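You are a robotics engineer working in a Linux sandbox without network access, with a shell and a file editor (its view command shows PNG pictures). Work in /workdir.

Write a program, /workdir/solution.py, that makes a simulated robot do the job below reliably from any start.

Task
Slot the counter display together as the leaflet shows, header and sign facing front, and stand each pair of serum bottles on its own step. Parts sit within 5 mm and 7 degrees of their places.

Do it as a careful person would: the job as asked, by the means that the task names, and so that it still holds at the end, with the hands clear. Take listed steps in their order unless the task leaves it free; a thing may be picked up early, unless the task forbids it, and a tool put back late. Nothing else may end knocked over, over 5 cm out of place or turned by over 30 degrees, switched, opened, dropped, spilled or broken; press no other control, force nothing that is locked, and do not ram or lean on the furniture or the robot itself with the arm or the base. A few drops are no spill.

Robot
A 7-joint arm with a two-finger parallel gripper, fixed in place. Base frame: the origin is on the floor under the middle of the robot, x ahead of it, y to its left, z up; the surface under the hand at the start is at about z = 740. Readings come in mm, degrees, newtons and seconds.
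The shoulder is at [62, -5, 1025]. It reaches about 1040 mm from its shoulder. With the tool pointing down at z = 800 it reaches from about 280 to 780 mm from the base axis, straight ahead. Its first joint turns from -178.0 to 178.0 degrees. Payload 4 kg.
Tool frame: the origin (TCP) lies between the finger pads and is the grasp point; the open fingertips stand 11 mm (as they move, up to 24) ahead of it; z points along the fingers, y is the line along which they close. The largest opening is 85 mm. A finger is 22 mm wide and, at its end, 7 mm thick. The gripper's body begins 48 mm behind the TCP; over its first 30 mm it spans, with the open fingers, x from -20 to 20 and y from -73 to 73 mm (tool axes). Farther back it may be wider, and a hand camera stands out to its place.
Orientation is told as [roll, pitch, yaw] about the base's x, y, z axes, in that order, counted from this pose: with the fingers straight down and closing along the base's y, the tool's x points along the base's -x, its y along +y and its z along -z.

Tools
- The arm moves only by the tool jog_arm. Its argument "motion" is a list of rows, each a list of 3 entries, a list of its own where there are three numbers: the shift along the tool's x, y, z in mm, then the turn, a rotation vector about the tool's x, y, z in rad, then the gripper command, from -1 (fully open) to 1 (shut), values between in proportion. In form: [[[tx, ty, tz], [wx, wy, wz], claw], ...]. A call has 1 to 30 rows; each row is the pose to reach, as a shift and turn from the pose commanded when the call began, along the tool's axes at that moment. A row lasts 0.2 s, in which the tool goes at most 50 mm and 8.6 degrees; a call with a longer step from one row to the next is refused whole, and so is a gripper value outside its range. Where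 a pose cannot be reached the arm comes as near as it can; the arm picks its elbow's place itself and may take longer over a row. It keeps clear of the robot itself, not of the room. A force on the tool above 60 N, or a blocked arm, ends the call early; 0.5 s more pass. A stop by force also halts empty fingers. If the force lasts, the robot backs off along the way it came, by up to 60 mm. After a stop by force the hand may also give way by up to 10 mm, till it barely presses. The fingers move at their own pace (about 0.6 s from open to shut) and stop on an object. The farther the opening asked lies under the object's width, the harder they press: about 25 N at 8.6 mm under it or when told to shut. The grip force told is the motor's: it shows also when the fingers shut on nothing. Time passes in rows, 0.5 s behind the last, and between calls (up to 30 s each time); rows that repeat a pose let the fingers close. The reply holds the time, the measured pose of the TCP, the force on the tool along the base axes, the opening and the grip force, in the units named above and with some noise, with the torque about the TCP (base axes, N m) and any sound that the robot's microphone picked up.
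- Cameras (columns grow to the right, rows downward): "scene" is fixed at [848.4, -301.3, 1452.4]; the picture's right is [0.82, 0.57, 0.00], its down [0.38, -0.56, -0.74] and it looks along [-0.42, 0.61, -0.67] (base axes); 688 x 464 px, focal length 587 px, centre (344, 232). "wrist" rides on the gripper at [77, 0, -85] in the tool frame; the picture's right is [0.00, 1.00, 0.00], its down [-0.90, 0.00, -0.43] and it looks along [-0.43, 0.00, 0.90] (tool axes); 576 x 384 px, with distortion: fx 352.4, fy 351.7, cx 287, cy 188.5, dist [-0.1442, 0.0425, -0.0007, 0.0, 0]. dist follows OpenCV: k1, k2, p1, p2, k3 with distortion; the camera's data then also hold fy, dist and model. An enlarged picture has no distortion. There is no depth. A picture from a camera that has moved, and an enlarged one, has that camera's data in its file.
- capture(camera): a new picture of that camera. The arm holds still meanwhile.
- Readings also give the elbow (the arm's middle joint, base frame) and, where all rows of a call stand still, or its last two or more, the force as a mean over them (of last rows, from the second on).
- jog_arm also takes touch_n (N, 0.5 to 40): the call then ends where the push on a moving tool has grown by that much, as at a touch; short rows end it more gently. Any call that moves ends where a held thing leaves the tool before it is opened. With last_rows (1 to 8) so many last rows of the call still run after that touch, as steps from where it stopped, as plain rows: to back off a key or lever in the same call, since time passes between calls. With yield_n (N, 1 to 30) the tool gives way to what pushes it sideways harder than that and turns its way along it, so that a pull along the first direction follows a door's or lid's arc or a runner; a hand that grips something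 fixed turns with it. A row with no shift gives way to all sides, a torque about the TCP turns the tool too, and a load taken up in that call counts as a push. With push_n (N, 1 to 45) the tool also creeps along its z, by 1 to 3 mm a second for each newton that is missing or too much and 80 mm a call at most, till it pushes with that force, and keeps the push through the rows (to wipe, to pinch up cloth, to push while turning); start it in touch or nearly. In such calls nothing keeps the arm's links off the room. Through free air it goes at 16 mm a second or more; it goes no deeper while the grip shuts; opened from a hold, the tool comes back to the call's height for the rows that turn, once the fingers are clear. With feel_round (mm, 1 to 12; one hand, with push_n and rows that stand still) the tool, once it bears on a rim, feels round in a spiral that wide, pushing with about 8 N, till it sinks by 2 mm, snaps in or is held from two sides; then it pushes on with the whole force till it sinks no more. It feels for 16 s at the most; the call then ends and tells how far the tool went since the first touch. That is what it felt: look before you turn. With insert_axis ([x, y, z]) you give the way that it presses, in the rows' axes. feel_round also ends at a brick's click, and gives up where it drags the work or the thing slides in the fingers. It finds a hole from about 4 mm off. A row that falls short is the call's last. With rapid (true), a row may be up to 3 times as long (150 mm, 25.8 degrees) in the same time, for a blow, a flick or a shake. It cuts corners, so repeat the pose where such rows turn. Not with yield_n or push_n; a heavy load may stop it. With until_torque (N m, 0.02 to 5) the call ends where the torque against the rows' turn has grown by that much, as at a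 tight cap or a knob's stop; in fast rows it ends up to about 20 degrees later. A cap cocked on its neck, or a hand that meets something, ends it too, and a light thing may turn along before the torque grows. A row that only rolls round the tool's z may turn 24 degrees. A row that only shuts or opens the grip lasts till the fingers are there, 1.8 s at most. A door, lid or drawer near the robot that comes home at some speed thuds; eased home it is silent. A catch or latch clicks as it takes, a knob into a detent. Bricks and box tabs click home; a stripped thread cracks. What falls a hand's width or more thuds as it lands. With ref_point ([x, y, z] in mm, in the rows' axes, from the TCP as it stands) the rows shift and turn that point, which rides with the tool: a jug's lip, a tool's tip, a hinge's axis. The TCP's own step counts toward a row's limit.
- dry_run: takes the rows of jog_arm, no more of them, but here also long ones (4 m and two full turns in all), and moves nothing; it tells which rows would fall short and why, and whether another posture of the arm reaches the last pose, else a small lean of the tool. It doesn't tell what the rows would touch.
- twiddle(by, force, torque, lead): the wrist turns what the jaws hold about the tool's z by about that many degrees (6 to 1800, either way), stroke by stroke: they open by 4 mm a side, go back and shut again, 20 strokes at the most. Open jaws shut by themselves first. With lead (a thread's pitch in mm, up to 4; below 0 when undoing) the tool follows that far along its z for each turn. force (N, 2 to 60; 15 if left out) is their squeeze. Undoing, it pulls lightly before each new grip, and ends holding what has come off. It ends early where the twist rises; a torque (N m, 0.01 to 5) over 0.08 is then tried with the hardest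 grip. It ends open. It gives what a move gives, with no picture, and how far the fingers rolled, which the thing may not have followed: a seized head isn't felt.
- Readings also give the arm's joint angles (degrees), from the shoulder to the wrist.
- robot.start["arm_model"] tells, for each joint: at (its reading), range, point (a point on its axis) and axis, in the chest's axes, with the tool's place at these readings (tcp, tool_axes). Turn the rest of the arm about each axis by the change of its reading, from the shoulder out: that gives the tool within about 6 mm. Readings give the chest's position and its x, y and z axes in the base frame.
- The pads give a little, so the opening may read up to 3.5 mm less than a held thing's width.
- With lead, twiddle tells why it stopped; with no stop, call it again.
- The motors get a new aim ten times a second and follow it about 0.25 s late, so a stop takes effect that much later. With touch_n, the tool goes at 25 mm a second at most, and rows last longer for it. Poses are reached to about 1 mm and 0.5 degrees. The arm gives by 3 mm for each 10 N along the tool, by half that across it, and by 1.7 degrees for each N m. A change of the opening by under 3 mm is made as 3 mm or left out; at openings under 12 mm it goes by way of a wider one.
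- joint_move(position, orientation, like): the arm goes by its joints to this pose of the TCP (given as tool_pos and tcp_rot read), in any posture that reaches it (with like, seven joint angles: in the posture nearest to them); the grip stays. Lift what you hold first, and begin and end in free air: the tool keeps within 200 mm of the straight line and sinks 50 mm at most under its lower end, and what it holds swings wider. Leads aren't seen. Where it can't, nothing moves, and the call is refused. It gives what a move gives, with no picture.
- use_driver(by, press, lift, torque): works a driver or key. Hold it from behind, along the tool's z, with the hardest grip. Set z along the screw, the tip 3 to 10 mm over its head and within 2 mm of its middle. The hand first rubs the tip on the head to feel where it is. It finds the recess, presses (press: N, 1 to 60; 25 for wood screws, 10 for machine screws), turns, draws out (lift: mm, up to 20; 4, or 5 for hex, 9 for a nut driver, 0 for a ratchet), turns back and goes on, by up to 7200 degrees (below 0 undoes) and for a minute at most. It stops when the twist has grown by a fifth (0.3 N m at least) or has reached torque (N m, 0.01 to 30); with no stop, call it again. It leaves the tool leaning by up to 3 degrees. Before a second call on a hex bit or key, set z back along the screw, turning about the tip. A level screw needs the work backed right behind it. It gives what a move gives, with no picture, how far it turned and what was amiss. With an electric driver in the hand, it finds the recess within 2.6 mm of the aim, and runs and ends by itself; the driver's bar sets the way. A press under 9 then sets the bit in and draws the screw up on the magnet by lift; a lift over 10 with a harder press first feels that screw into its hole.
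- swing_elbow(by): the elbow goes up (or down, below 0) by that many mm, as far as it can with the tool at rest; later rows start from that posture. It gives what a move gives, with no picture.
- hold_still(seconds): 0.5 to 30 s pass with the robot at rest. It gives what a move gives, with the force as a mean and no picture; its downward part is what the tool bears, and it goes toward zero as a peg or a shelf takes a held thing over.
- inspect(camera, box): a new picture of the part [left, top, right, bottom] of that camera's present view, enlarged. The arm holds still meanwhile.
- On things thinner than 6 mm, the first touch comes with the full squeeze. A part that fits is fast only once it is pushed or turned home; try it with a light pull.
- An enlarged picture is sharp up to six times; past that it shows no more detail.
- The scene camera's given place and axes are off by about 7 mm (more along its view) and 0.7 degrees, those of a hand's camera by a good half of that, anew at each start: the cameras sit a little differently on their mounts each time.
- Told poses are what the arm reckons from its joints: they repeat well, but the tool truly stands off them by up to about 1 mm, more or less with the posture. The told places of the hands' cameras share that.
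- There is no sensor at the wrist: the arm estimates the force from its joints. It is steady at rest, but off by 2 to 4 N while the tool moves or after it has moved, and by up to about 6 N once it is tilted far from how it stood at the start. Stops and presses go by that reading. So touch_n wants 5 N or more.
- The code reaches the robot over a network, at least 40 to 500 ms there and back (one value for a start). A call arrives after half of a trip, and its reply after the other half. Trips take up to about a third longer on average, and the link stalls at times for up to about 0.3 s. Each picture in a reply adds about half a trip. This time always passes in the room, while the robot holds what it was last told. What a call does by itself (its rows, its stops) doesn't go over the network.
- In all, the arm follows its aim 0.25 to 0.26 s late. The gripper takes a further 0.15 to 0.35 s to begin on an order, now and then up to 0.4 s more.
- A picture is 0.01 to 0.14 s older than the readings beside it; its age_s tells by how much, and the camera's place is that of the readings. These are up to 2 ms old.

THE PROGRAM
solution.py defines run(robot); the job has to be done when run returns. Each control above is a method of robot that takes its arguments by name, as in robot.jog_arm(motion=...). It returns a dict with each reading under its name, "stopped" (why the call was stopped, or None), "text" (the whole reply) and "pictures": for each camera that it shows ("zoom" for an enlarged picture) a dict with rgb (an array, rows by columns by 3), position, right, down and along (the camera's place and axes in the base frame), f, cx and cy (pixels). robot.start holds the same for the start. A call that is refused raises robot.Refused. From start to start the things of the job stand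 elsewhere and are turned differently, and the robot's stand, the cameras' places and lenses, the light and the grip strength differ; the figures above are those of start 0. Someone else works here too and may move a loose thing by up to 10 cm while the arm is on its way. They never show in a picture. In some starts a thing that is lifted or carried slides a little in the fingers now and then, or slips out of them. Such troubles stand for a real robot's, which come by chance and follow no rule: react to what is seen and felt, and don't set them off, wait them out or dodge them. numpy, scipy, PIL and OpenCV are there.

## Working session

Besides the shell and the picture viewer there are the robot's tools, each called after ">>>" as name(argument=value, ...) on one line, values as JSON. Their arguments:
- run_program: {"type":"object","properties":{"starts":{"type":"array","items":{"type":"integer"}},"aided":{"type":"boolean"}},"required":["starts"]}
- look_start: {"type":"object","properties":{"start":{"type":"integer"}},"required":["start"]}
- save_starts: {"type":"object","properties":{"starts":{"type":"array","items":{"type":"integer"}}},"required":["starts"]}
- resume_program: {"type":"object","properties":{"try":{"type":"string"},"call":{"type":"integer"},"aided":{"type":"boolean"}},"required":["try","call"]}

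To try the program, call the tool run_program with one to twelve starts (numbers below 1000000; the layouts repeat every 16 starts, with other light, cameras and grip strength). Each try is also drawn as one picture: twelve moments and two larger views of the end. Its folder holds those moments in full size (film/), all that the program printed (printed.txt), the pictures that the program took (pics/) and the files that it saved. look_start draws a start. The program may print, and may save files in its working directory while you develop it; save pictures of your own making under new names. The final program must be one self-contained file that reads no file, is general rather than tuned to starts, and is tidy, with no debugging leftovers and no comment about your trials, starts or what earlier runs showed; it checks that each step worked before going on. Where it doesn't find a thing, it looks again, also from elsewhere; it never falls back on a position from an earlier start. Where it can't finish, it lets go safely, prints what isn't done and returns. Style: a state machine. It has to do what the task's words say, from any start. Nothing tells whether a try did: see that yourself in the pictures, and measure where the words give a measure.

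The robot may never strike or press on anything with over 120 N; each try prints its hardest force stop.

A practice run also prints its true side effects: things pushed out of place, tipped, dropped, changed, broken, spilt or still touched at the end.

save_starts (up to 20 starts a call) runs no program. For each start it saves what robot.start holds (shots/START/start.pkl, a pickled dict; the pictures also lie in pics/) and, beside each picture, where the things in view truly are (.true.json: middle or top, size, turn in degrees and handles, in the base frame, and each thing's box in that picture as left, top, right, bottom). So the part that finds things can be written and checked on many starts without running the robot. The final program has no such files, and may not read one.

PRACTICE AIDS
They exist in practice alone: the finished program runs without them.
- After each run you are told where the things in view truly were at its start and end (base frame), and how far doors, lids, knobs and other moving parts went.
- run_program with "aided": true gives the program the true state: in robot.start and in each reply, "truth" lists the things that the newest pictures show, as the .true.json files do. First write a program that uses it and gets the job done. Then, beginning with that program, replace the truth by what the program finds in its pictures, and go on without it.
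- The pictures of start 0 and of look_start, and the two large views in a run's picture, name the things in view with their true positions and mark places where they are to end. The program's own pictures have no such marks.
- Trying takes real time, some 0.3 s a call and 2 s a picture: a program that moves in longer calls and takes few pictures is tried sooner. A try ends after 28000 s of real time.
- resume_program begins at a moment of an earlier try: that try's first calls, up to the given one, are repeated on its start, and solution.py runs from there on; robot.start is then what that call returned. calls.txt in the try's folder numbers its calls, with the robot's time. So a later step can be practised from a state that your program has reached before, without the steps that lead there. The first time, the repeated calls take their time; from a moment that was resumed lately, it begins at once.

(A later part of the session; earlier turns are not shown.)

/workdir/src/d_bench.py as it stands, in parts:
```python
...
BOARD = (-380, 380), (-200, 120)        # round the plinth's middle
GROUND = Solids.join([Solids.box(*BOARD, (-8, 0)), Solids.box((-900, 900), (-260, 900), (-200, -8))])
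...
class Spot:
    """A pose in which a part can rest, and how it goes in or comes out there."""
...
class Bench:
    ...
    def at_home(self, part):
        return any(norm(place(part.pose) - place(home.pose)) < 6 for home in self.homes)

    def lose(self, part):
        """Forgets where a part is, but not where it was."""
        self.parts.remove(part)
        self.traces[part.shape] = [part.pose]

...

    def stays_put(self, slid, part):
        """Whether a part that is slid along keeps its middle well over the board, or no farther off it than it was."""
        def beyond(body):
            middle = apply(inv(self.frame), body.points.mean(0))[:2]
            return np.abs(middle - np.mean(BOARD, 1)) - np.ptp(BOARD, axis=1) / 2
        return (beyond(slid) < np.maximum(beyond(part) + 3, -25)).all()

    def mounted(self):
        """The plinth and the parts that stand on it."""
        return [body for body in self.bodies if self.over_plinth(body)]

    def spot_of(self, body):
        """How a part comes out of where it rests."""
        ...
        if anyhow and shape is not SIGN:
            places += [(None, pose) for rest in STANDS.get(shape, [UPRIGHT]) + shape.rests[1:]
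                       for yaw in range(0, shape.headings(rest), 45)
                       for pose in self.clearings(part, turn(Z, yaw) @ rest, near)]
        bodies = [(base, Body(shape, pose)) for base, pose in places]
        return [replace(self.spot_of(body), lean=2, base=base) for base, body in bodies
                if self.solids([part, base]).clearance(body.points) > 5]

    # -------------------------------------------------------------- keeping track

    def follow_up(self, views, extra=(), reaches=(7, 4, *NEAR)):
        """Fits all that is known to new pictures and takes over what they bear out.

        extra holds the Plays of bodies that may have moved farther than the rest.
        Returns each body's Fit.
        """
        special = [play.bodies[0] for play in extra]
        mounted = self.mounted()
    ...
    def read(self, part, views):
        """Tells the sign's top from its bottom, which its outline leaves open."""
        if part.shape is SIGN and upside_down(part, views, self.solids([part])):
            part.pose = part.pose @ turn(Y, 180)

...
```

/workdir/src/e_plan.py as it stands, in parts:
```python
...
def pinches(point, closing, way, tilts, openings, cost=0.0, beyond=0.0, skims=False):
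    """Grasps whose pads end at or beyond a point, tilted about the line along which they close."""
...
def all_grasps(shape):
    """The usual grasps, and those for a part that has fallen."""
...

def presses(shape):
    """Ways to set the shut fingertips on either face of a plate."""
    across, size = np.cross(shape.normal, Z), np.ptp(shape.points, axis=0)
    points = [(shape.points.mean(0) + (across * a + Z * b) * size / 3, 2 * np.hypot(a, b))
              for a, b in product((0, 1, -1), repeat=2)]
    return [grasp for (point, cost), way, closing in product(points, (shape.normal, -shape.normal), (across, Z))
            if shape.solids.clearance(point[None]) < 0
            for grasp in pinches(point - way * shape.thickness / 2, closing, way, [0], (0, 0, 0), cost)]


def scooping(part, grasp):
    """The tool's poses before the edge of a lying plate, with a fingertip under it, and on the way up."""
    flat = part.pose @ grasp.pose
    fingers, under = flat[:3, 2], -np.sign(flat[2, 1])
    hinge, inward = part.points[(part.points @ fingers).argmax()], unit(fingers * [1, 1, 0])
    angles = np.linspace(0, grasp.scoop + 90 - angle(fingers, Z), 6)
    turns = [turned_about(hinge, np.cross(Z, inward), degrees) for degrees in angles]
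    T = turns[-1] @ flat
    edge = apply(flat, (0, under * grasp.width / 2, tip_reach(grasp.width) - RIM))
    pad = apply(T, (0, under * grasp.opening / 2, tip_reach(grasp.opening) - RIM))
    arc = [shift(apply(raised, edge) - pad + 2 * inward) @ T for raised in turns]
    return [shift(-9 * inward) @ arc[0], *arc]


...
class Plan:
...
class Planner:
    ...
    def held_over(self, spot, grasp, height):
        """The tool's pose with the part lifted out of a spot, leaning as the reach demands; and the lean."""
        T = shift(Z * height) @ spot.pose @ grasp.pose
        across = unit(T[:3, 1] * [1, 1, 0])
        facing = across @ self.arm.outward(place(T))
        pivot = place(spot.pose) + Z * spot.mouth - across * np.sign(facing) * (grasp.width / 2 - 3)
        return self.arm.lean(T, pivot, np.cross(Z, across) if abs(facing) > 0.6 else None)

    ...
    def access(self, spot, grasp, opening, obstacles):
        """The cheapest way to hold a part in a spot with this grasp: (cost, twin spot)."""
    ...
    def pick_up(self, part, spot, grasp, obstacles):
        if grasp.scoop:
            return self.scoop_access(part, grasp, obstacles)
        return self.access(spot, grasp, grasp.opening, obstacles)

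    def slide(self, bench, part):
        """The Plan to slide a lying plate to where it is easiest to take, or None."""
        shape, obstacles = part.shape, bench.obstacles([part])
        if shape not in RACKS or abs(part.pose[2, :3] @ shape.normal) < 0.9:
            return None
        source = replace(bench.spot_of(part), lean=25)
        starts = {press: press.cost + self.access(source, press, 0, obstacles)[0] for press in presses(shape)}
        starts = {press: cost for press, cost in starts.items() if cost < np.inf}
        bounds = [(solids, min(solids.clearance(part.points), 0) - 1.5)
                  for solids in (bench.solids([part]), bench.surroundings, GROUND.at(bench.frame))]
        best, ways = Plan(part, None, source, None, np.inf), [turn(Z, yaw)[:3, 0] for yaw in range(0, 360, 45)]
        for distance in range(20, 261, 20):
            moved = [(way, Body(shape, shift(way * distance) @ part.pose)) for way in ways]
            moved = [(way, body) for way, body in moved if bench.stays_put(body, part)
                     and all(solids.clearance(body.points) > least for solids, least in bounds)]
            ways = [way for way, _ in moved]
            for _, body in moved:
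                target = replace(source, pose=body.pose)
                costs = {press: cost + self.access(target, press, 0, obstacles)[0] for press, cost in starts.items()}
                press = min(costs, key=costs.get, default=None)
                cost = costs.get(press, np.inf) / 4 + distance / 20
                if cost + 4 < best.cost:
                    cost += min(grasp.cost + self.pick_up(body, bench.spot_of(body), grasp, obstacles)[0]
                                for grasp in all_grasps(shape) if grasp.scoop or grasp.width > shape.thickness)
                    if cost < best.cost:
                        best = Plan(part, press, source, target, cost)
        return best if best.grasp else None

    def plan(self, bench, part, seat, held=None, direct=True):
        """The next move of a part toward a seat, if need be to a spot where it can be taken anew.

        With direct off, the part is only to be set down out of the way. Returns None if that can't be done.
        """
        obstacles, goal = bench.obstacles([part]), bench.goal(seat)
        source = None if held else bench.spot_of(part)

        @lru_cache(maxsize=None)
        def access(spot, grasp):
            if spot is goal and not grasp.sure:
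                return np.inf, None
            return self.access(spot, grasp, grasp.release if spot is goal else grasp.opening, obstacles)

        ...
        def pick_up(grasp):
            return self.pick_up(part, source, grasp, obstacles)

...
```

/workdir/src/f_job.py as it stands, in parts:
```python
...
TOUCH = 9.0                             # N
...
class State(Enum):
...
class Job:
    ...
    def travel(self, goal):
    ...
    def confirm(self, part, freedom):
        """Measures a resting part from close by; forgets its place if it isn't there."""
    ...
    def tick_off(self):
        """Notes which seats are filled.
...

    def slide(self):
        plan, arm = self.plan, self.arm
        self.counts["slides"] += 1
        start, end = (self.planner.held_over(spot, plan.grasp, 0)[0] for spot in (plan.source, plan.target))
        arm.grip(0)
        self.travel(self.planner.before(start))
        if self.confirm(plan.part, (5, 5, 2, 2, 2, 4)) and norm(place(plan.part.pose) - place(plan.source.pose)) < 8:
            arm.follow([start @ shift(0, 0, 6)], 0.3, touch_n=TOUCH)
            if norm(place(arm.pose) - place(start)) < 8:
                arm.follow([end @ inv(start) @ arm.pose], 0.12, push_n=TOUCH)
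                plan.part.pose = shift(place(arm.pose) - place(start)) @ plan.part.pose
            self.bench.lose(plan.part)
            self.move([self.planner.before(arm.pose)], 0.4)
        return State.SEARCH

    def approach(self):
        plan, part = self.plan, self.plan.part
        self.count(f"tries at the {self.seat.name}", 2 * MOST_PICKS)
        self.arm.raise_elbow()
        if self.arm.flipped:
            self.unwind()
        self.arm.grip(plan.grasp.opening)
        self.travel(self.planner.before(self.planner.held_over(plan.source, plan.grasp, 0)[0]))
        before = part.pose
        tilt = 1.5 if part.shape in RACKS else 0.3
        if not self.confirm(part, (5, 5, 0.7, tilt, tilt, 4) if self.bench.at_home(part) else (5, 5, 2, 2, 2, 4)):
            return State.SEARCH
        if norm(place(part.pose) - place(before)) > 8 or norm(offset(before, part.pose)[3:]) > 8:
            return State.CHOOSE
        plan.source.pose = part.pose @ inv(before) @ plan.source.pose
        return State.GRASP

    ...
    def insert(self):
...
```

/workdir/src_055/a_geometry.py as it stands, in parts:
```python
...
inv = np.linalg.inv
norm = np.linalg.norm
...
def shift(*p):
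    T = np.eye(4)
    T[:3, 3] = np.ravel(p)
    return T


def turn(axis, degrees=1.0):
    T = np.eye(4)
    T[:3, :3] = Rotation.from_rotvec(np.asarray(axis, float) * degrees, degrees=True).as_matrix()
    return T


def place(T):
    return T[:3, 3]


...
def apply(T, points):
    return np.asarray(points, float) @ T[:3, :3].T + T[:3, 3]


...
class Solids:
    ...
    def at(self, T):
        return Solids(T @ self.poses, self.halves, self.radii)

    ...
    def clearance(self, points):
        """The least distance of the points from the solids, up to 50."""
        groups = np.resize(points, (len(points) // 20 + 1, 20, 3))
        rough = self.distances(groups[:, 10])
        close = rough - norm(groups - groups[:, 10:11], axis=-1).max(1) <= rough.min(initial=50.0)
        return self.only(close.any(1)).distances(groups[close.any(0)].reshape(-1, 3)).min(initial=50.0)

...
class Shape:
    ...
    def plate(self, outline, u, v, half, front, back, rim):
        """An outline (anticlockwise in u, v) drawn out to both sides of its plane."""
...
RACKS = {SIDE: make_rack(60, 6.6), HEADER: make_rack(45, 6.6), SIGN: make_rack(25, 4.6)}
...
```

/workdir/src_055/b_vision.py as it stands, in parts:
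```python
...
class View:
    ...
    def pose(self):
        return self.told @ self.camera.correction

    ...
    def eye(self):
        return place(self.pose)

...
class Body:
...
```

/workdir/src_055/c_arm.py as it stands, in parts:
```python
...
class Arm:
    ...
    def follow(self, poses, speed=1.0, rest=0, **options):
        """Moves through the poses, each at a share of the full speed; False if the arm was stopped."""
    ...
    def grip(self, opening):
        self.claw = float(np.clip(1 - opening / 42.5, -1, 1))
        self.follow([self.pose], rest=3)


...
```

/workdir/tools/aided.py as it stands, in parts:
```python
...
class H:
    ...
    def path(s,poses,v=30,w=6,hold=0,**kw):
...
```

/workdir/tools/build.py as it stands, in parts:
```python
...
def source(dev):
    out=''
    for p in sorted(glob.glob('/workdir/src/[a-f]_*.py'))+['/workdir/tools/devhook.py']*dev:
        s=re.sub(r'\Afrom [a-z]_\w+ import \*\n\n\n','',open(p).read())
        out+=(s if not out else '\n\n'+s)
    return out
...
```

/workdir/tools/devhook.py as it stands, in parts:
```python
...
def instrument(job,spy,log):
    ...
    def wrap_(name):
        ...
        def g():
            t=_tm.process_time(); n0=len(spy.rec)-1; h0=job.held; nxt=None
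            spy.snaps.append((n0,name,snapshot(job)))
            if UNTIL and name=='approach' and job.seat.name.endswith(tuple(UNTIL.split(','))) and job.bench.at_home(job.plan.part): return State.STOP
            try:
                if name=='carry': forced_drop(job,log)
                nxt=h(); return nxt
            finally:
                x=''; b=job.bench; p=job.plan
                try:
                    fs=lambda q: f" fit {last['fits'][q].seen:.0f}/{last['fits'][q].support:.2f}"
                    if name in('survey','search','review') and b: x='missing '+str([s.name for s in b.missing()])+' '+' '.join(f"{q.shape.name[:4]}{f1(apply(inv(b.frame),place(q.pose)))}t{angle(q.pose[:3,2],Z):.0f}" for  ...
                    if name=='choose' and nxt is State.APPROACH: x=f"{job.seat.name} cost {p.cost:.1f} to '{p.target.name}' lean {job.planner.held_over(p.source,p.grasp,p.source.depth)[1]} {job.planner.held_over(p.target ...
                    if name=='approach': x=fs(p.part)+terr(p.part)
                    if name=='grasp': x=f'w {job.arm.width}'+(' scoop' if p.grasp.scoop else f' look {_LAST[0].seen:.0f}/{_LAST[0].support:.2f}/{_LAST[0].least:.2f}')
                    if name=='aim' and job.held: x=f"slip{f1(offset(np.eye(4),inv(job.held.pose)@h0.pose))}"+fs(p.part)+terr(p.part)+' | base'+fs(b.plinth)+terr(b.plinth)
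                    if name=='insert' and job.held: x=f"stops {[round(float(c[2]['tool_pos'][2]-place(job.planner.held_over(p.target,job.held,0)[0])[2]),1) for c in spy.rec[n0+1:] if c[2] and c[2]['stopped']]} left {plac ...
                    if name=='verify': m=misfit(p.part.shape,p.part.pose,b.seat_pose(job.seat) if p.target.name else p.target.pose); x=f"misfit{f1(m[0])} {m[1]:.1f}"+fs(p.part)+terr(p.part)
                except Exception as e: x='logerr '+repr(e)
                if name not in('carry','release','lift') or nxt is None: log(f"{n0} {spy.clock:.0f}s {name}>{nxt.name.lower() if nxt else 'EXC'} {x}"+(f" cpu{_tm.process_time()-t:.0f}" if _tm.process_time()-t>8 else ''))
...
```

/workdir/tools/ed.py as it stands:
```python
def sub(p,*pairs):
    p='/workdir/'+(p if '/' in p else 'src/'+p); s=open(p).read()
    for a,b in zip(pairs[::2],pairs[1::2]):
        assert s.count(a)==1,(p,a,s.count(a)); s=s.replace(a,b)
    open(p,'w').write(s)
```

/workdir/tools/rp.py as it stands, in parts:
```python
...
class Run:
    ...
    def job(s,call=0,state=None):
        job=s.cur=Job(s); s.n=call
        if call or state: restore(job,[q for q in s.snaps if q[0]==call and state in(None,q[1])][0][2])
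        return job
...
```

```bash
cd /workdir && python - <<'EOF'
import sys,re; sys.path.insert(0,'tools')
from ed import sub
p='src/e_plan.py'; s=open(p).read()
a=s.index('def presses(shape):'); b=s.index('def scooping(part, grasp):')
s=s[:a]+'''# The shut fingertips, just over a face of a plate.
PRESSES = [grasp for closing in (X, Y) for grasp in pinches(Z * 3, closing, -Z, [0], (0, 0, 0))]


def press_spots(part):
    """Spots on the upper face of a lying plate, each with a cost that grows away from its middle."""
    shape = part.shape
    up = shape.normal * np.sign(part.pose[2, :3] @ shape.normal)
    face, across = turn(np.cross(Z, up), 90), np.cross(up, Z)
    points = [(shape.points.mean(0) + (across * a + Z * b) * np.ptp(shape.points, axis=0) / 3, 2 * np.hypot(a, b))
              for a, b in product((0, 1, -1), repeat=2)]
    return [(Spot(shape, part.pose @ shift(point + up * shape.thickness / 2) @ face, 3, 0, 30), cost)
            for point, cost in points if shape.solids.clearance(point[None]) < 0]


'''+s[b:]
a=s.index('    def slide(self, bench, part):'); b=s.index('    def plan(self, bench, part, seat')
s=s[:a]+'''    def slide(self, bench, part):
        """The Plan to slide a lying plate to where it is easiest to take, or None."""
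        shape, obstacles = part.shape, bench.obstacles([part])
        if shape not in RACKS or abs(part.pose[2, :3] @ shape.normal) < 0.9:
            return None
        starts = [Plan(part, press, spot, spot, cost + self.access(spot, press, 0, obstacles)[0])
                  for (spot, cost), press in product(press_spots(part), PRESSES)]
        starts = sorted(starts, key=lambda start: start.cost)[:6]
        best = replace(starts[0], cost=np.inf)
        for move in bench.slides(part):
            body = Body(shape, move @ part.pose)
            plans = [replace(start, target=replace(start.source, pose=move @ start.source.pose)) for start in starts]
            for plan in plans:
                plan.cost = (plan.cost + self.access(plan.target, plan.grasp, 0, obstacles)[0]) / 4
            plan = min(plans, key=lambda plan: plan.cost)
            plan.cost += norm(place(move)) / 30
            if plan.cost + 4 < best.cost:
                plan.cost += min(grasp.cost + self.pick_up(body, bench.spot_of(body), grasp, obstacles)[0]
                                 for grasp in all_grasps(shape) if grasp.scoop or grasp.width > shape.thickness)
                best = min(best, plan, key=lambda plan: plan.cost)
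        return best if best.cost < np.inf else None

'''+s[b:]
open(p,'w').write(s)
p='src/d_bench.py'; s=open(p).read()
a=s.index('    def stays_put(self'); b=s.index('    def mounted(self):')
s=s[:a]+s[b:]
s=s.replace('''    # -------------------------------------------------------------- keeping track
''','''    def slides(self, part):
        """The straight shifts, short ones first, in which a lying part meets nothing and doesn't tip off the board."""
        def outside(move):
            middle = apply(inv(self.frame) @ move, part.points.mean(0))[:2]
            return np.abs(middle - np.mean(BOARD, 1)) - np.ptp(BOARD, axis=1) / 2

        bounds = [(solids, min(solids.clearance(part.points), 0) - 2)
                  for solids in (self.solids([part]), self.surroundings, GROUND.at(self.frame))]
        moves = []
        for yaw in range(0, 360, 30):
            for distance in range(20, 261, 20):
                move = shift((self.frame @ turn(Z, yaw))[:3, 0] * distance)
                if ((outside(move) > np.maximum(outside(np.eye(4)) + 3, -25)).any()
                        or any(solids.clearance(apply(move, part.points)) < least for solids, least in bounds)):
                    break
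                moves.append(move)
        return sorted(moves, key=lambda move: norm(place(move)))

    # -------------------------------------------------------------- keeping track
''')
open(p,'w').write(s)
p='src/f_job.py'; s=open(p).read()
a=s.index('    def slide(self):'); b=s.index('    def approach(self):')
s=s[:a]+'''    def slide(self):
        plan, arm, part = self.plan, self.arm, self.plan.part
        self.counts["slides"] += 1
        start, end = (self.planner.held_over(spot, plan.grasp, 0)[0] for spot in (plan.source, plan.target))
        arm.grip(0)
        self.travel(self.planner.before(start))
        before = part.pose
        if self.confirm(part, (5, 5, 2, 2, 2, 4)) and norm(place(part.pose) - place(before)) < 8:
            arm.follow([start @ shift(0, 0, 9)], 0.3, touch_n=TOUCH)
            if norm(place(arm.pose) - place(start)) < 10:
                arm.follow([end @ inv(start) @ arm.pose], 0.12, push_n=TOUCH)
                part.pose = shift(place(arm.pose) - place(start)) @ part.pose
            self.bench.lose(part)
            self.move([self.planner.before(arm.pose)], 0.4)
        return State.SEARCH

'''+s[b:]
open(p,'w').write(s)
sub('tools/devhook.py',"                    if name=='approach': x=","                    if name=='choose' and nxt is State.SLIDE: x=f'{p.part.shape.name} cost {p.cost:.1f} {f1(apply(inv(b.frame),place(p.source.pose)))} to {f1(apply(inv(b.frame),place(p.target.pose)))}'\n                    if name=='approach': x=")
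EOF
cat > /tmp/t.py <<'EOF'
from rp import *
for name,call in(('056_start918',171),('056_start909',518),('056_start909',554)):
    r=Run(name); job=r.job(call,'choose'); b=job.bench; job.tick_off()
    part=[q for q in b.parts if q not in job.done.values() and q.shape in RACKS and not b.at_home(q)][0]
    t=time.time(); p=job.planner.slide(b,part)
    print(name,call,len(b.slides(part)),'%.0fs'%(time.time()-t),p and (round(p.cost,1),apply(inv(b.frame),[place(p.source.pose),place(p.target.pose)]).round().tolist()))
EOF
PYTHONPATH=tools:$PYTHONPATH python /tmp/t.py
```

```text
056_start918 171 16 33s (np.float64(13.2), [[-257.0, 126.0, 5.0], [-317.0, 126.0, 5.0]])
056_start909 518 19 5s (np.float64(5.5), [[-276.0, -57.0, 7.0], [-294.0, -47.0, 7.0]])
056_start909 554 27 6s (np.float64(5.5), [[-272.0, -48.0, 7.0], [-292.0, -48.0, 7.0]])
```

```bash
cd /workdir && wc -l src/*.py && ls runs | tail -20 && cat tools/build.py | head -120
```

```text
   421 src/a_geometry.py
   411 src/b_vision.py
   247 src/c_arm.py
   474 src/d_bench.py
   334 src/e_plan.py
   526 src/f_job.py
  2413 total
057_start2010
057_start2011
058_start2012
058_start2013
058_start2014
058_start2015
059_start2012
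060_start2012
061_start2012
062_start2012
063_start1
063_start10
063_start12
063_start26
063_start28
063_start4
063_start44
063_start8
064_start1
065_start10
"""build.py [dev] [RUN:CALL[:STATE] ...]: dev adds the hook; RUN:CALL embeds snapshots for resume_program."""
import sys,re,glob,pickle,zlib,base64,os
def source(dev):
    out=''
    for p in sorted(glob.glob('/workdir/src/[a-f]_*.py'))+['/workdir/tools/devhook.py']*dev:
        s=re.sub(r'\Afrom [a-z]_\w+ import \*\n\n\n','',open(p).read())
        out+=(s if not out else '\n\n'+s)
    return out
if __name__=='__main__':
    out=source(len(sys.argv)>1); cases=[]
    for a in sys.argv[2:]:
        run,call,*st=a.split(':'); d=f'/workdir/runs/{run}'; rec=pickle.load(open(d+'/calls.pkl','rb'))
        s=[s for s in pickle.load(open(d+'/snaps.pkl','rb')) if s[0]==int(call)][0]
        pos=[c[2]['tool_pos'] for c in rec[:s[0]+1] if c[2] and 'tool_pos' in c[2]][-1]
        cases.append((rec[0][2],s[0],st[0] if st else s[1],s[2],pos))
    if cases: out=out.replace('RESUME=None','RESUME=%r'%base64.b64encode(zlib.compress(pickle.dumps(cases))))
    if os.environ.get('UNTIL'): out=out.replace('UNTIL=None','UNTIL=%r'%os.environ['UNTIL'])
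    if os.environ.get('DROP'): out=out.replace('DROP=None','DROP=%s'%os.environ['DROP'])
    open('/workdir/solution.py','w').write(out)
```

```bash
cd /workdir && cat src/f_job.py
```

```text
from e_plan import *


# ------------------------------------------------------------------ the job

BY_FACES = (3, 0.8, 8, 0.5, 8, 0.5)     # how a part may sit off in the fingers, along the tool's axes
BY_EDGES = (4, 1.2, 4, 3, 8, 3)
COCKED = (6, 3, 8, 6, 8, 6)
TOUCH = 9.0                             # N
SQUEEZE = 16.0                          # how far under a part's width the fingers are told to close
SIGHT = 420.0                           # from how far the hand's camera looks the board over
# Where the camera looks (in the plinth's frame) and how the hand is turned: yaw, lean, side tilt.
LOOKOUTS = [((-20, -40), 0, 15, 5), ((-250, -30), 0, 25, 10), ((-190, -20), -90, 35, 0),
            ((0, -40), -90, 10, 0), ((180, -40), -90, 25, 0), ((200, -40), -180, 15, -10),
            ((-40, -40), -180, 20, 0)]
BEFORE_SIGN = ((0, SIGN_Y - 70), 0, 0, 0)
# Where to try a part, round the measured place, when it doesn't go in.
PROBES = [(0, 0), (0, 0), (1.2, 1.2), (-1.2, -1.2), (1.2, -1.2), (-1.2, 1.2), (2.4, 2.4), (-2.4, -2.4)]
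MOST_PICKS, MOST_SLIDES, MOST_SEARCHES = 16, 6, 24


class State(Enum):
    SURVEY = auto()     # find the plinth and every part
    CHOOSE = auto()     # take the next empty seat, and a part and a grasp for it
    SLIDE = auto()      # a lying plate can't be taken where it is
    APPROACH = auto()   # go to the part and look whether it is still there
    GRASP = auto()
    LIFT = auto()
    CARRY = auto()
    AIM = auto()        # measure the part in the hand and its place
    INSERT = auto()
    RELEASE = auto()
    VERIFY = auto()
    PUT_BACK = auto()   # the part in the hand can't go anywhere else as it is held
    RECOVER = auto()    # a move was stopped
    SEARCH = auto()     # something isn't where it was thought to be
    REVIEW = auto()     # look the finished display over
    STOP = auto()


class Interrupted(Exception):
    """A move was stopped before its end."""


class Stuck(Exception):
    """The job can't go on."""


class Job:
    def __init__(self, robot):
        self.robot = robot
        self.arm = Arm(robot)
        self.eyes = Eyes(self.arm)
        self.planner = Planner(self.arm)
        self.bench = self.seat = self.plan = None
        self.held = None            # the Grasp of the part in the hand, as last measured
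        self.origin = None          # the Spot that it was taken from
        self.done = {}              # the part in each filled seat
        self.probes = []
        self.clues = []             # the pictures that showed a part not to be at its place
        self.in_doubt = False       # whether the display may not be as it is thought to be
        self.counts = Counter()
        self.state = State.SURVEY

    def run(self):
        try:
            while self.state is not State.STOP:
                try:
                    self.state = getattr(self, self.state.name.lower())()
                except (Interrupted, self.robot.Refused):
                    self.count("stopped moves", 20)
                    self.state = State.RECOVER
        except Stuck as reason:
            print("Stopped:", reason)
        self.finish()

    def count(self, what, most):
        self.counts[what] += 1
        if self.counts[what] > most:
            raise Stuck("too many " + what)

    # -------------------------------------------------------------- moving and looking

    def move(self, poses, speed=1.0, **options):
        if not self.arm.follow(poses, speed, **options):
            miss = offset(self.arm.pose, poses[-1])
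            if self.held and not self.holding():
                raise Interrupted
            if norm(miss[:3]) > 4 or norm(miss[3:]) > 2:
                self.planner.mishaps.append(poses[-1])
                raise Interrupted

    def holding(self):
        return abs(self.arm.width - self.held.width) < max(2.5, 0.15 * self.held.width)

    def let_go(self):
        held, self.held = self.held, None
        self.arm.grip(held.release)
        self.move([self.planner.before(self.arm.pose)], 0.4, rest=6)

    def travel(self, goal):
        points = hand_points(round(self.arm.width))
        if self.held:
            points = np.r_[points, apply(inv(self.held.pose), self.plan.part.shape.points)]
        if self.bench:
            obstacles = self.bench.obstacles()
        else:
            obstacles = Solids.box((-1500, 1500), (-1500, 1500), (0, BOARD_LEVEL + 170))
        poses, rooms = self.planner.route(goal, points, obstacles)
        self.move(poses, np.clip(rooms / 35, 0.3, 0.8 if self.held else 1))

    def unwind(self):
        """Takes the arm up and back into its usual posture."""
        arm, aloft = self.arm, self.viewpoint(self.bench.frame, LOOKOUTS[3], 500)
        arm.follow([arm.lean(shift(Z * (place(aloft) - place(arm.pose))) @ arm.pose)[0]], 0.5)
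        arm.unwind(aloft)

    def viewpoint(self, frame, lookout, distance=SIGHT):
        (x, y), yaw, lean, tilt = lookout
        attitude = frame @ turn(X, lean) @ turn(Y, tilt) @ turn(Z, yaw) @ DOWN
        return self.arm.lean(self.eyes.facing(apply(frame, (x, y, 20)), attitude, distance), slack=10)[0]

    def look_from(self, frame, lookout, distance=SIGHT):
        self.travel(self.viewpoint(frame, lookout, distance))
        return self.eyes.look("wrist")

    def facing_robot(self, point):
        """A frame on the board at this point whose y leads away from the robot."""
        return shift(*point[:2], BOARD_LEVEL) @ turn(Z, heading(self.arm.outward(point)) - 90)

    def board_zooms(self):
        return [self.eyes.zoom(apply(self.bench.frame, Solids.box(xs, (-200, 120), (0, 100)).surface(400)))
                for xs in ((-400, 60), (-110, 400))]

    def close_views(self, part):
        """A picture from the wrist, and an enlarged one of the part and what it stands on."""
        points = part.points
        if self.bench.solids([part]).clearance(points) < 50 and part.shape is not STEP:
            points = np.r_[points, place(part.pose) + np.eye(3) * 70, place(part.pose) - np.eye(3) * 70]
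        return [self.eyes.look("wrist"), self.eyes.zoom(points)]

    def confirm(self, part, freedom):
        """Measures a resting part from close by; forgets its place if it isn't there."""
        views = self.close_views(part)
        starts = [(part.pose, FAR[1:])]
        if part.shape in RACKS:
            foot, along = part.points[part.points[:, 2].argmin()], np.cross(part.pose[:3, :3] @ part.shape.normal, Z)
            starts += [(turned_about(foot, along, lean) @ part.pose, NEAR) for lean in (-3, 0, 3)]
        others = self.bench.solids([part])
        fits = [fit_one(part.shape, pose, views, freedom, others, reaches) for pose, reaches in starts]
        part.pose = max(fits, key=lambda fit: fit.merit).pose
        if convincing(part.shape, self.bench.follow_up(views, [Play([part], freedom, reach=2)])[part]):
            self.bench.read(part, views)
            return True
        self.bench.lose(part)
        self.clues = views
        return False

    def find_in_hand(self, part, views, freedom):
        """The pose of the held part, which may have slid or swung between the fingers."""
        tool, others = self.arm.pose, self.bench.solids()
        pads = Z * (tip_reach(self.held.width) - 12)

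        def slipped(across, slides, swings, tilts=(0,)):
            return np.array([tool @ shift(x, 0, z) @ turned_about(pads, (tilt, swing, 0)) @ inv(self.held.pose)
                             for x, z, swing, tilt in product(across, slides, swings, tilts)])

        def fitted(poses):
            return [fit_one(part.shape, pose, views, freedom, others, FAR[2:], tool) for pose in poses]

        def likelihood(fit):
            slip = offset(part.pose, fit.pose)
            return fit.merit - 0.003 * fit.seen * min(norm(slip[:3]) + norm(slip[3:]), 20)

        if freedom is COCKED:
            fits = fitted(slipped([0], (0, 6), range(-16, 17, 4), range(-10, 11, 5)))
        else:
            fits = fitted(slipped([0], (0, 6, 12), (0, 6, -6, 13, -13)))
        if max(fits, key=likelihood).support < part.shape.proof + 0.1:
            poses = slipped(range(-70, 71, 5), range(-30, 61, 5), range(-90, 91, 6))
            poses = poses[part.shape.solids.distances(inv(poses)[:, :3] @ tool @ np.r_[pads, 1]).min(0) < 12]
            fits += fitted(poses[np.argsort(-colour_scores(part.shape, poses, views, 3))[:100:5]])
        return max(fits, key=likelihood).pose

    # -------------------------------------------------------------- the states

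    def survey(self):
        self.arm.grip(85)
        scene = self.eyes.first["scene"].pose
        middle = place(scene) + scene[:3, 2] * (BOARD_LEVEL - place(scene)[2]) / scene[2, 2]
        for swing in (0, 25, -25, 50, -50):
            frame = self.facing_robot(apply(turned_about(self.arm.shoulder, Z, swing), middle))
            overhead = self.viewpoint(frame, ((0, 0), -45, 20, 0), 480)
            rise = np.clip(place(overhead)[2] - place(self.arm.pose)[2], 0, 150)
            self.arm.follow([self.arm.lean(shift(Z * rise) @ self.arm.pose)[0]])
            self.arm.unwind(overhead)
            first = self.eyes.look("wrist")
            first.camera.balance(first.brightest(), BRIGHTEST_RGB)
            rough = find_plinth(first)
            if rough is None:
                rough = find_plinth(self.eyes.look("scene"))
            if rough is None:
                continue
            frame = levelled(rough, BOARD_LEVEL)
            if frame[:3, 1] @ self.arm.outward(place(frame)) < 0:
                frame = frame @ HALF_TURN
            self.bench = take_stock([first] + [self.look_from(frame, lookout) for lookout in LOOKOUTS], rough)
            if self.bench:
                correct_scene_camera(self.bench, self.board_zooms())
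                return State.CHOOSE
        raise Stuck("the plinth wasn't found")

    def tick_off(self):
        """Notes which seats are filled.

        A side has to stand straight before it takes the steps. A part that has passed before,
        or has been put in anew, gets the benefit of the cameras' error.
        """
        for seat in reversed(SEATS):
            benefit = min(self.counts[seat], 3) / 2 + (self.done.pop(seat, None) is not None)
            if any(seat in other.on for other in self.done):
                limits = LOOSELY
            else:
                limits = 4 + benefit, (2.5 if seat.shape is SIDE else 5) + benefit
            if self.bench.occupant(seat, *limits):
                self.done[seat] = self.bench.occupant(seat, *limits)

    def choose(self):
        bench = self.bench
        self.tick_off()
        empty = [seat for seat in SEATS if seat not in self.done]
        if not empty:
            return State.REVIEW
        loose = [part for part in bench.parts if part not in self.done.values()]
        strays = [part for part in loose if bench.over_plinth(part)]
        strays.sort(key=lambda part: -place(part.pose)[2])
        due = [part for part in loose if part.shape is empty[0].shape and part not in strays]
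        due.sort(key=lambda part: (bench.at_home(part), norm(place(part.pose) - self.arm.shoulder)))
        wanted = Solids.join(part.solids for part in strays + due)
        beside = [part for part in loose if part not in strays + due and wanted.clearance(part.points) < 45]
        beside.sort(key=lambda part: wanted.clearance(part.points))
        for part in strays + due + beside:
            seats = [seat for seat in empty if seat.shape is part.shape]
            own = [seat for seat in seats if bench.occupant(seat, *LOOSELY) is part
                   and all(bench.occupant(below, *LOOSELY) for below in seat.on)]
            self.seat = (own + seats)[0]
            self.plan = self.planner.plan(bench, part, self.seat, direct=self.seat in (empty[0], *own))
            if self.plan:
                return State.APPROACH
        for part in due if self.counts["slides"] < MOST_SLIDES else ():
            self.plan = self.planner.slide(bench, part)
            if self.plan:
                return State.SLIDE
        self.count(f"looks for a way to take the {empty[0].name}", 3)
        bench.refusals.clear()
        return State.SEARCH

    def slide(self):
        plan, arm, part = self.plan, self.arm, self.plan.part
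        self.counts["slides"] += 1
        start, end = (self.planner.held_over(spot, plan.grasp, 0)[0] for spot in (plan.source, plan.target))
        arm.grip(0)
        self.travel(self.planner.before(start))
        before = part.pose
        if self.confirm(part, (5, 5, 2, 2, 2, 4)) and norm(place(part.pose) - place(before)) < 8:
            arm.follow([start @ shift(0, 0, 9)], 0.3, touch_n=TOUCH)
            if norm(place(arm.pose) - place(start)) < 10:
                arm.follow([end @ inv(start) @ arm.pose], 0.12, push_n=TOUCH)
                part.pose = shift(place(arm.pose) - place(start)) @ part.pose
            self.bench.lose(part)
            self.move([self.planner.before(arm.pose)], 0.4)
        return State.SEARCH

    def approach(self):
        plan, part = self.plan, self.plan.part
        self.count(f"tries at the {self.seat.name}", 2 * MOST_PICKS)
        self.arm.raise_elbow()
        if self.arm.flipped:
            self.unwind()
        self.arm.grip(plan.grasp.opening)
        self.travel(self.planner.before(self.planner.held_over(plan.source, plan.grasp, 0)[0]))
        before = part.pose
        tilt = 1.5 if part.shape in RACKS else 0.3
        if not self.confirm(part, (5, 5, 0.7, tilt, tilt, 4) if self.bench.at_home(part) else (5, 5, 2, 2, 2, 4)):
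            return State.SEARCH
        if norm(place(part.pose) - place(before)) > 8 or norm(offset(before, part.pose)[3:]) > 8:
            return State.CHOOSE
        plan.source.pose = part.pose @ inv(before) @ plan.source.pose
        return State.GRASP

    def grasp(self):
        plan, arm = self.plan, self.arm
        self.count(f"grasps of the {self.seat.name}", MOST_PICKS)
        T = self.planner.held_over(plan.source, plan.grasp, 0)[0]
        if self.scoop() if plan.grasp.scoop else self.reach_in(T):
            arm.grip(max(plan.grasp.width - SQUEEZE, 0))
            self.held = replace(plan.grasp, cost=0)
            if self.holding():
                return State.LIFT
            self.held = None
            arm.grip(plan.grasp.opening)
        self.planner.mishaps.append(T)
        self.bench.lose(plan.part)
        self.move([self.planner.before(arm.pose)], 0.5)
        return State.SEARCH

    def reach_in(self, T):
        """Takes the open fingers to a grasp; False if they meet something or the part isn't between them."""
        arm, part, skims = self.arm, self.plan.part, self.plan.grasp.skims
        near = arm.lean(shift(Z * SKIM) @ T if skims else T @ shift(0, 0, -4))[0]
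        self.move([self.planner.before(T), between(self.planner.before(T), near, 0.2)], 0.4)
        arm.follow([near], 0.3, touch_n=2 * TOUCH)
        if norm(place(arm.pose) - place(near)) > 4:
            return False
        arm.settle(near)
        fit = fit_one(part.shape, part.pose, [self.eyes.look("wrist")], (2,) * 6, self.bench.solids([part]))
        if fit.seen > 100 and fit.least < 0.25 * part.shape.proof:
            return False
        if skims:
            self.skim(T)
        else:
            arm.follow([T], 0.3)
        return True

    def skim(self, T):
        """Feels for the top beside a flat part and sets the fingertips so that they close just over it."""
        arm, grasp = self.arm, self.plan.grasp
        advance = (tip_reach(grasp.width) - tip_reach(grasp.opening)) * -T[2, 2]
        arm.follow([shift(0, 0, -advance - 7) @ T], 0.05, touch_n=TOUCH)
        height = place(arm.pose)[2] + advance + 0.6 - place(T)[2]
        arm.follow([shift(0, 0, height + 3) @ T], 0.2)
        arm.settle(shift(0, 0, height) @ T)

    def scoop(self):
        """Pinches a lying plate by its edge and raises it till it lies along the fingers; False if that fails."""
        arm, way = self.arm, scooping(self.plan.part, self.plan.grasp)
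        self.travel(self.planner.before(way[0]))
        arm.follow(way[:1], 0.3, touch_n=TOUCH)
        if norm(place(arm.pose) - place(way[0])) > 4:
            return False
        arm.settle(way[0])
        arm.follow(way[1:2], 0.1)
        arm.grip(0)
        return arm.width > self.plan.grasp.width - 2 and arm.follow(way[2:], 0.12)

    def column(self, spot, start, end):
        """Poses that take the held part from one height over a spot to another."""
        heights = np.linspace(start, end, int(abs(end - start) / 4) + 2)[1:]
        return [self.planner.held_over(spot, self.held, height)[0] for height in heights]

    def lift(self):
        spot, turns = self.plan.source, self.bench.unhooking(self.plan.part)
        self.bench.lose(self.plan.part)
        self.origin, self.probes = spot, list(PROBES)
        if turns:
            self.move([self.arm.lean(T @ self.arm.pose)[0] for T in turns], 0.15)
            spot = replace(spot, pose=turns[-1] @ spot.pose, depth=25)
        self.move(self.column(spot, 0, spot.depth + 4), 0.15)
        return State.CARRY

    def carry(self):
        target = self.plan.target
        self.travel(self.planner.held_over(target, self.held, target.depth + HOVER)[0])
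        return State.AIM

    def aim(self):
        bench, part, target, tool = self.bench, self.plan.part, self.plan.target, self.arm.pose
        if not self.holding():
            raise Interrupted
        part.pose = tool @ inv(self.held.pose)
        views = self.close_views(part)
        by_edges = part.shape in RACKS and self.held.width > part.shape.thickness
        cocked = self.held.scoop or self.arm.width > self.held.width + 0.6
        freedom = COCKED if cocked else BY_EDGES if by_edges else BY_FACES
        part.pose = self.find_in_hand(part, views, freedom)
        base = target.base or bench.plinth
        on_base = inv(base.pose) @ target.pose
        plays = [Play([part], freedom, tool, 2)] + [Play([base], ON_BOARD)] * (base in bench.racks)
        fits = bench.follow_up(views, plays)
        self.held = replace(self.held, pose=inv(part.pose) @ tool)
        if base in bench.racks and not convincing(base.shape, fits[base]):
            bench.find_rack(base, views, part)
        display = fits[bench.plinth]
        if target.base is bench.plinth and display.seen > 300 and not convincing(PLINTH, display):
            self.count("looks for the plinth", 5)
            if not bench.relocate([self.look_from(bench.frame, LOOKOUTS[3]), *self.board_zooms()]):
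                self.in_doubt = True
                return self.replan()
        if target.name:
            target.pose = nearest_twin(part.shape, bench.goal(self.seat).pose, target.pose)
        elif target.base:
            target.pose = base.pose @ on_base
        hover, _ = self.planner.held_over(target, self.held, target.depth + HOVER)
        if self.planner.access(target, self.held, self.held.release, bench.obstacles())[1] is None:
            return self.replan()
        if norm(offset(self.arm.pose, hover)[3:]) > 4 or norm((place(hover) - place(self.arm.pose))[:2]) > 8:
            self.count(f"corrections of the {self.seat.name}", 2 * MOST_PICKS)
            return State.CARRY
        return State.INSERT

    def replan(self, direct=False):
        """Finds a spot to set the held part down at, so that it can be taken anew; with direct, or its seat."""
        self.count("changes of plan", 16)
        plan = self.planner.plan(self.bench, self.plan.part, self.seat, self.held, direct)
        if not plan:
            return State.PUT_BACK
        self.plan, self.probes = plan, list(PROBES)
        return State.CARRY

    def insert(self):
        arm, target = self.arm, self.plan.target
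        spot = replace(target, pose=shift(self.bench.frame[:3, :2] @ self.probes.pop(0)) @ target.pose)
        entry = self.column(spot, spot.depth + HOVER, spot.depth + 3)
        self.move(entry, 0.3)
        arm.settle(entry[-1])
        seated, lean = self.planner.held_over(spot, self.held, 0)
        left = spot.depth + 3
        for _ in range(4):
            through = arm.follow(self.column(spot, left, -2.5 if self.held.sure else -9), 0.12, touch_n=TOUCH)
            left, before = place(arm.pose)[2] - place(seated)[2], left
            if not self.holding():
                raise Interrupted
            if left < spot.leeway(lean):
                return State.RELEASE
            if through or before - left < 1:
                break
        self.move(self.column(spot, left, spot.depth + HOVER), 0.25)
        if self.probes:
            return State.AIM
        self.bench.refusals.add((target.base, target.shape))
        self.in_doubt = True
        return self.replan()

    def straighten(self):
        """Pushes leaning sides upright with the part that has just been set on them."""
        bench, target = self.bench, self.plan.target
        across = bench.plinth.pose[:3, 0]
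        back = across * (across @ (place(bench.seat_pose(self.seat)) - place(target.pose)))
        if norm(back) > 2.5:
            self.arm.follow([shift(back) @ self.arm.pose], 0.05, touch_n=TOUCH)
            target.pose = shift(back) @ target.pose
            for seat in SEATS:
                part = bench.occupant(seat, *LOOSELY)
                if part:
                    part.pose = nearest_twin(part.shape, bench.seat_pose(seat), part.pose)

    def release(self):
        part = self.plan.part
        if self.plan.target.on and not part.shape.round:
            self.straighten()
        self.counts[self.seat] += bool(self.plan.target.name)
        part.pose = self.plan.target.pose
        self.bench.parts.append(part)
        self.let_go()
        return State.VERIFY

    def verify(self):
        there = self.confirm(self.plan.part, (3, 3, 3, 4, 4, 2))
        return State.CHOOSE if there and not self.in_doubt else State.SEARCH

    def put_back(self):
        arm, spot = self.arm, self.origin
        self.travel(self.planner.held_over(spot, self.held, spot.depth + HOVER)[0])
        arm.follow(self.column(spot, spot.depth + HOVER, 0), 0.12, touch_n=TOUCH)
        self.let_go()
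        return State.SEARCH

    def recover(self):
        arm = self.arm
        arm.follow([arm.pose], rest=2)
        strained = arm.strained
        if self.held and not self.holding():
            last_held, self.held = arm.pose @ inv(self.held.pose), None
            self.bench.traces[self.plan.part.shape] = [last_held, self.origin.pose, self.plan.target.pose]
        arm.follow([arm.lean(shift(0, 0, 30) @ arm.pose)[0]], 0.3, touch_n=2 * TOUCH)
        arm.raise_elbow()
        if self.bench is None:
            return State.SURVEY
        if strained or arm.flipped:
            self.unwind()
        return self.replan(direct=bool(self.plan.target.name)) if self.held else State.SEARCH

    def search(self):
        self.count("searches", MOST_SEARCHES)
        bench = self.bench
        focus = apply(inv(bench.frame), place(self.arm.pose))[:2]
        views, self.clues, self.in_doubt = self.clues, [], False
        for count, lookout in enumerate(sorted(LOOKOUTS, key=lambda lookout: norm(lookout[0] - focus)), 1):
            self.travel(self.viewpoint(bench.frame, lookout))
            if count == 1:
                self.arm.grip(85)
            views.append(self.eyes.look("wrist"))
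            if count == 3 and bench.recount(views + self.board_zooms(), 0.35):
                return State.CHOOSE
        bench.recount(views + self.board_zooms())
        return State.CHOOSE

    def review(self):
        self.arm.grip(30)
        views = [self.look_from(self.bench.plinth.pose, BEFORE_SIGN, 220)]
        views += [self.look_from(self.bench.frame, LOOKOUTS[k]) for k in (0, 6)]
        self.bench.recount(views + [self.eyes.zoom(np.concatenate([body.points for body in self.bench.mounted()]))])
        self.tick_off()
        if len(self.done) == len(SEATS):
            return State.STOP
        self.count("reviews", 3)
        return State.CHOOSE

    def finish(self):
        """Sets down what the hand still holds, takes the hand clear and tells what isn't done."""
        arm = self.arm
        try:
            if self.held and self.holding():
                arm.follow([arm.lean(shift(0, 0, -300) @ arm.pose)[0]], 0.3, touch_n=TOUCH)
                self.let_go()
            self.held = None
            if self.bench and place(arm.pose)[2] < self.bench.level + 260:
                self.look_from(self.bench.frame, LOOKOUTS[3])
        except (Interrupted, self.robot.Refused):
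            print("The hand couldn't be taken clear.")
        undone = [seat.name for seat in SEATS if not (self.bench and self.bench.occupant(seat, 5, 7))]
        print("Not done: " + ", ".join(undone) if undone else "The display stands complete.")


def run(robot):
    Job(robot).run()
```

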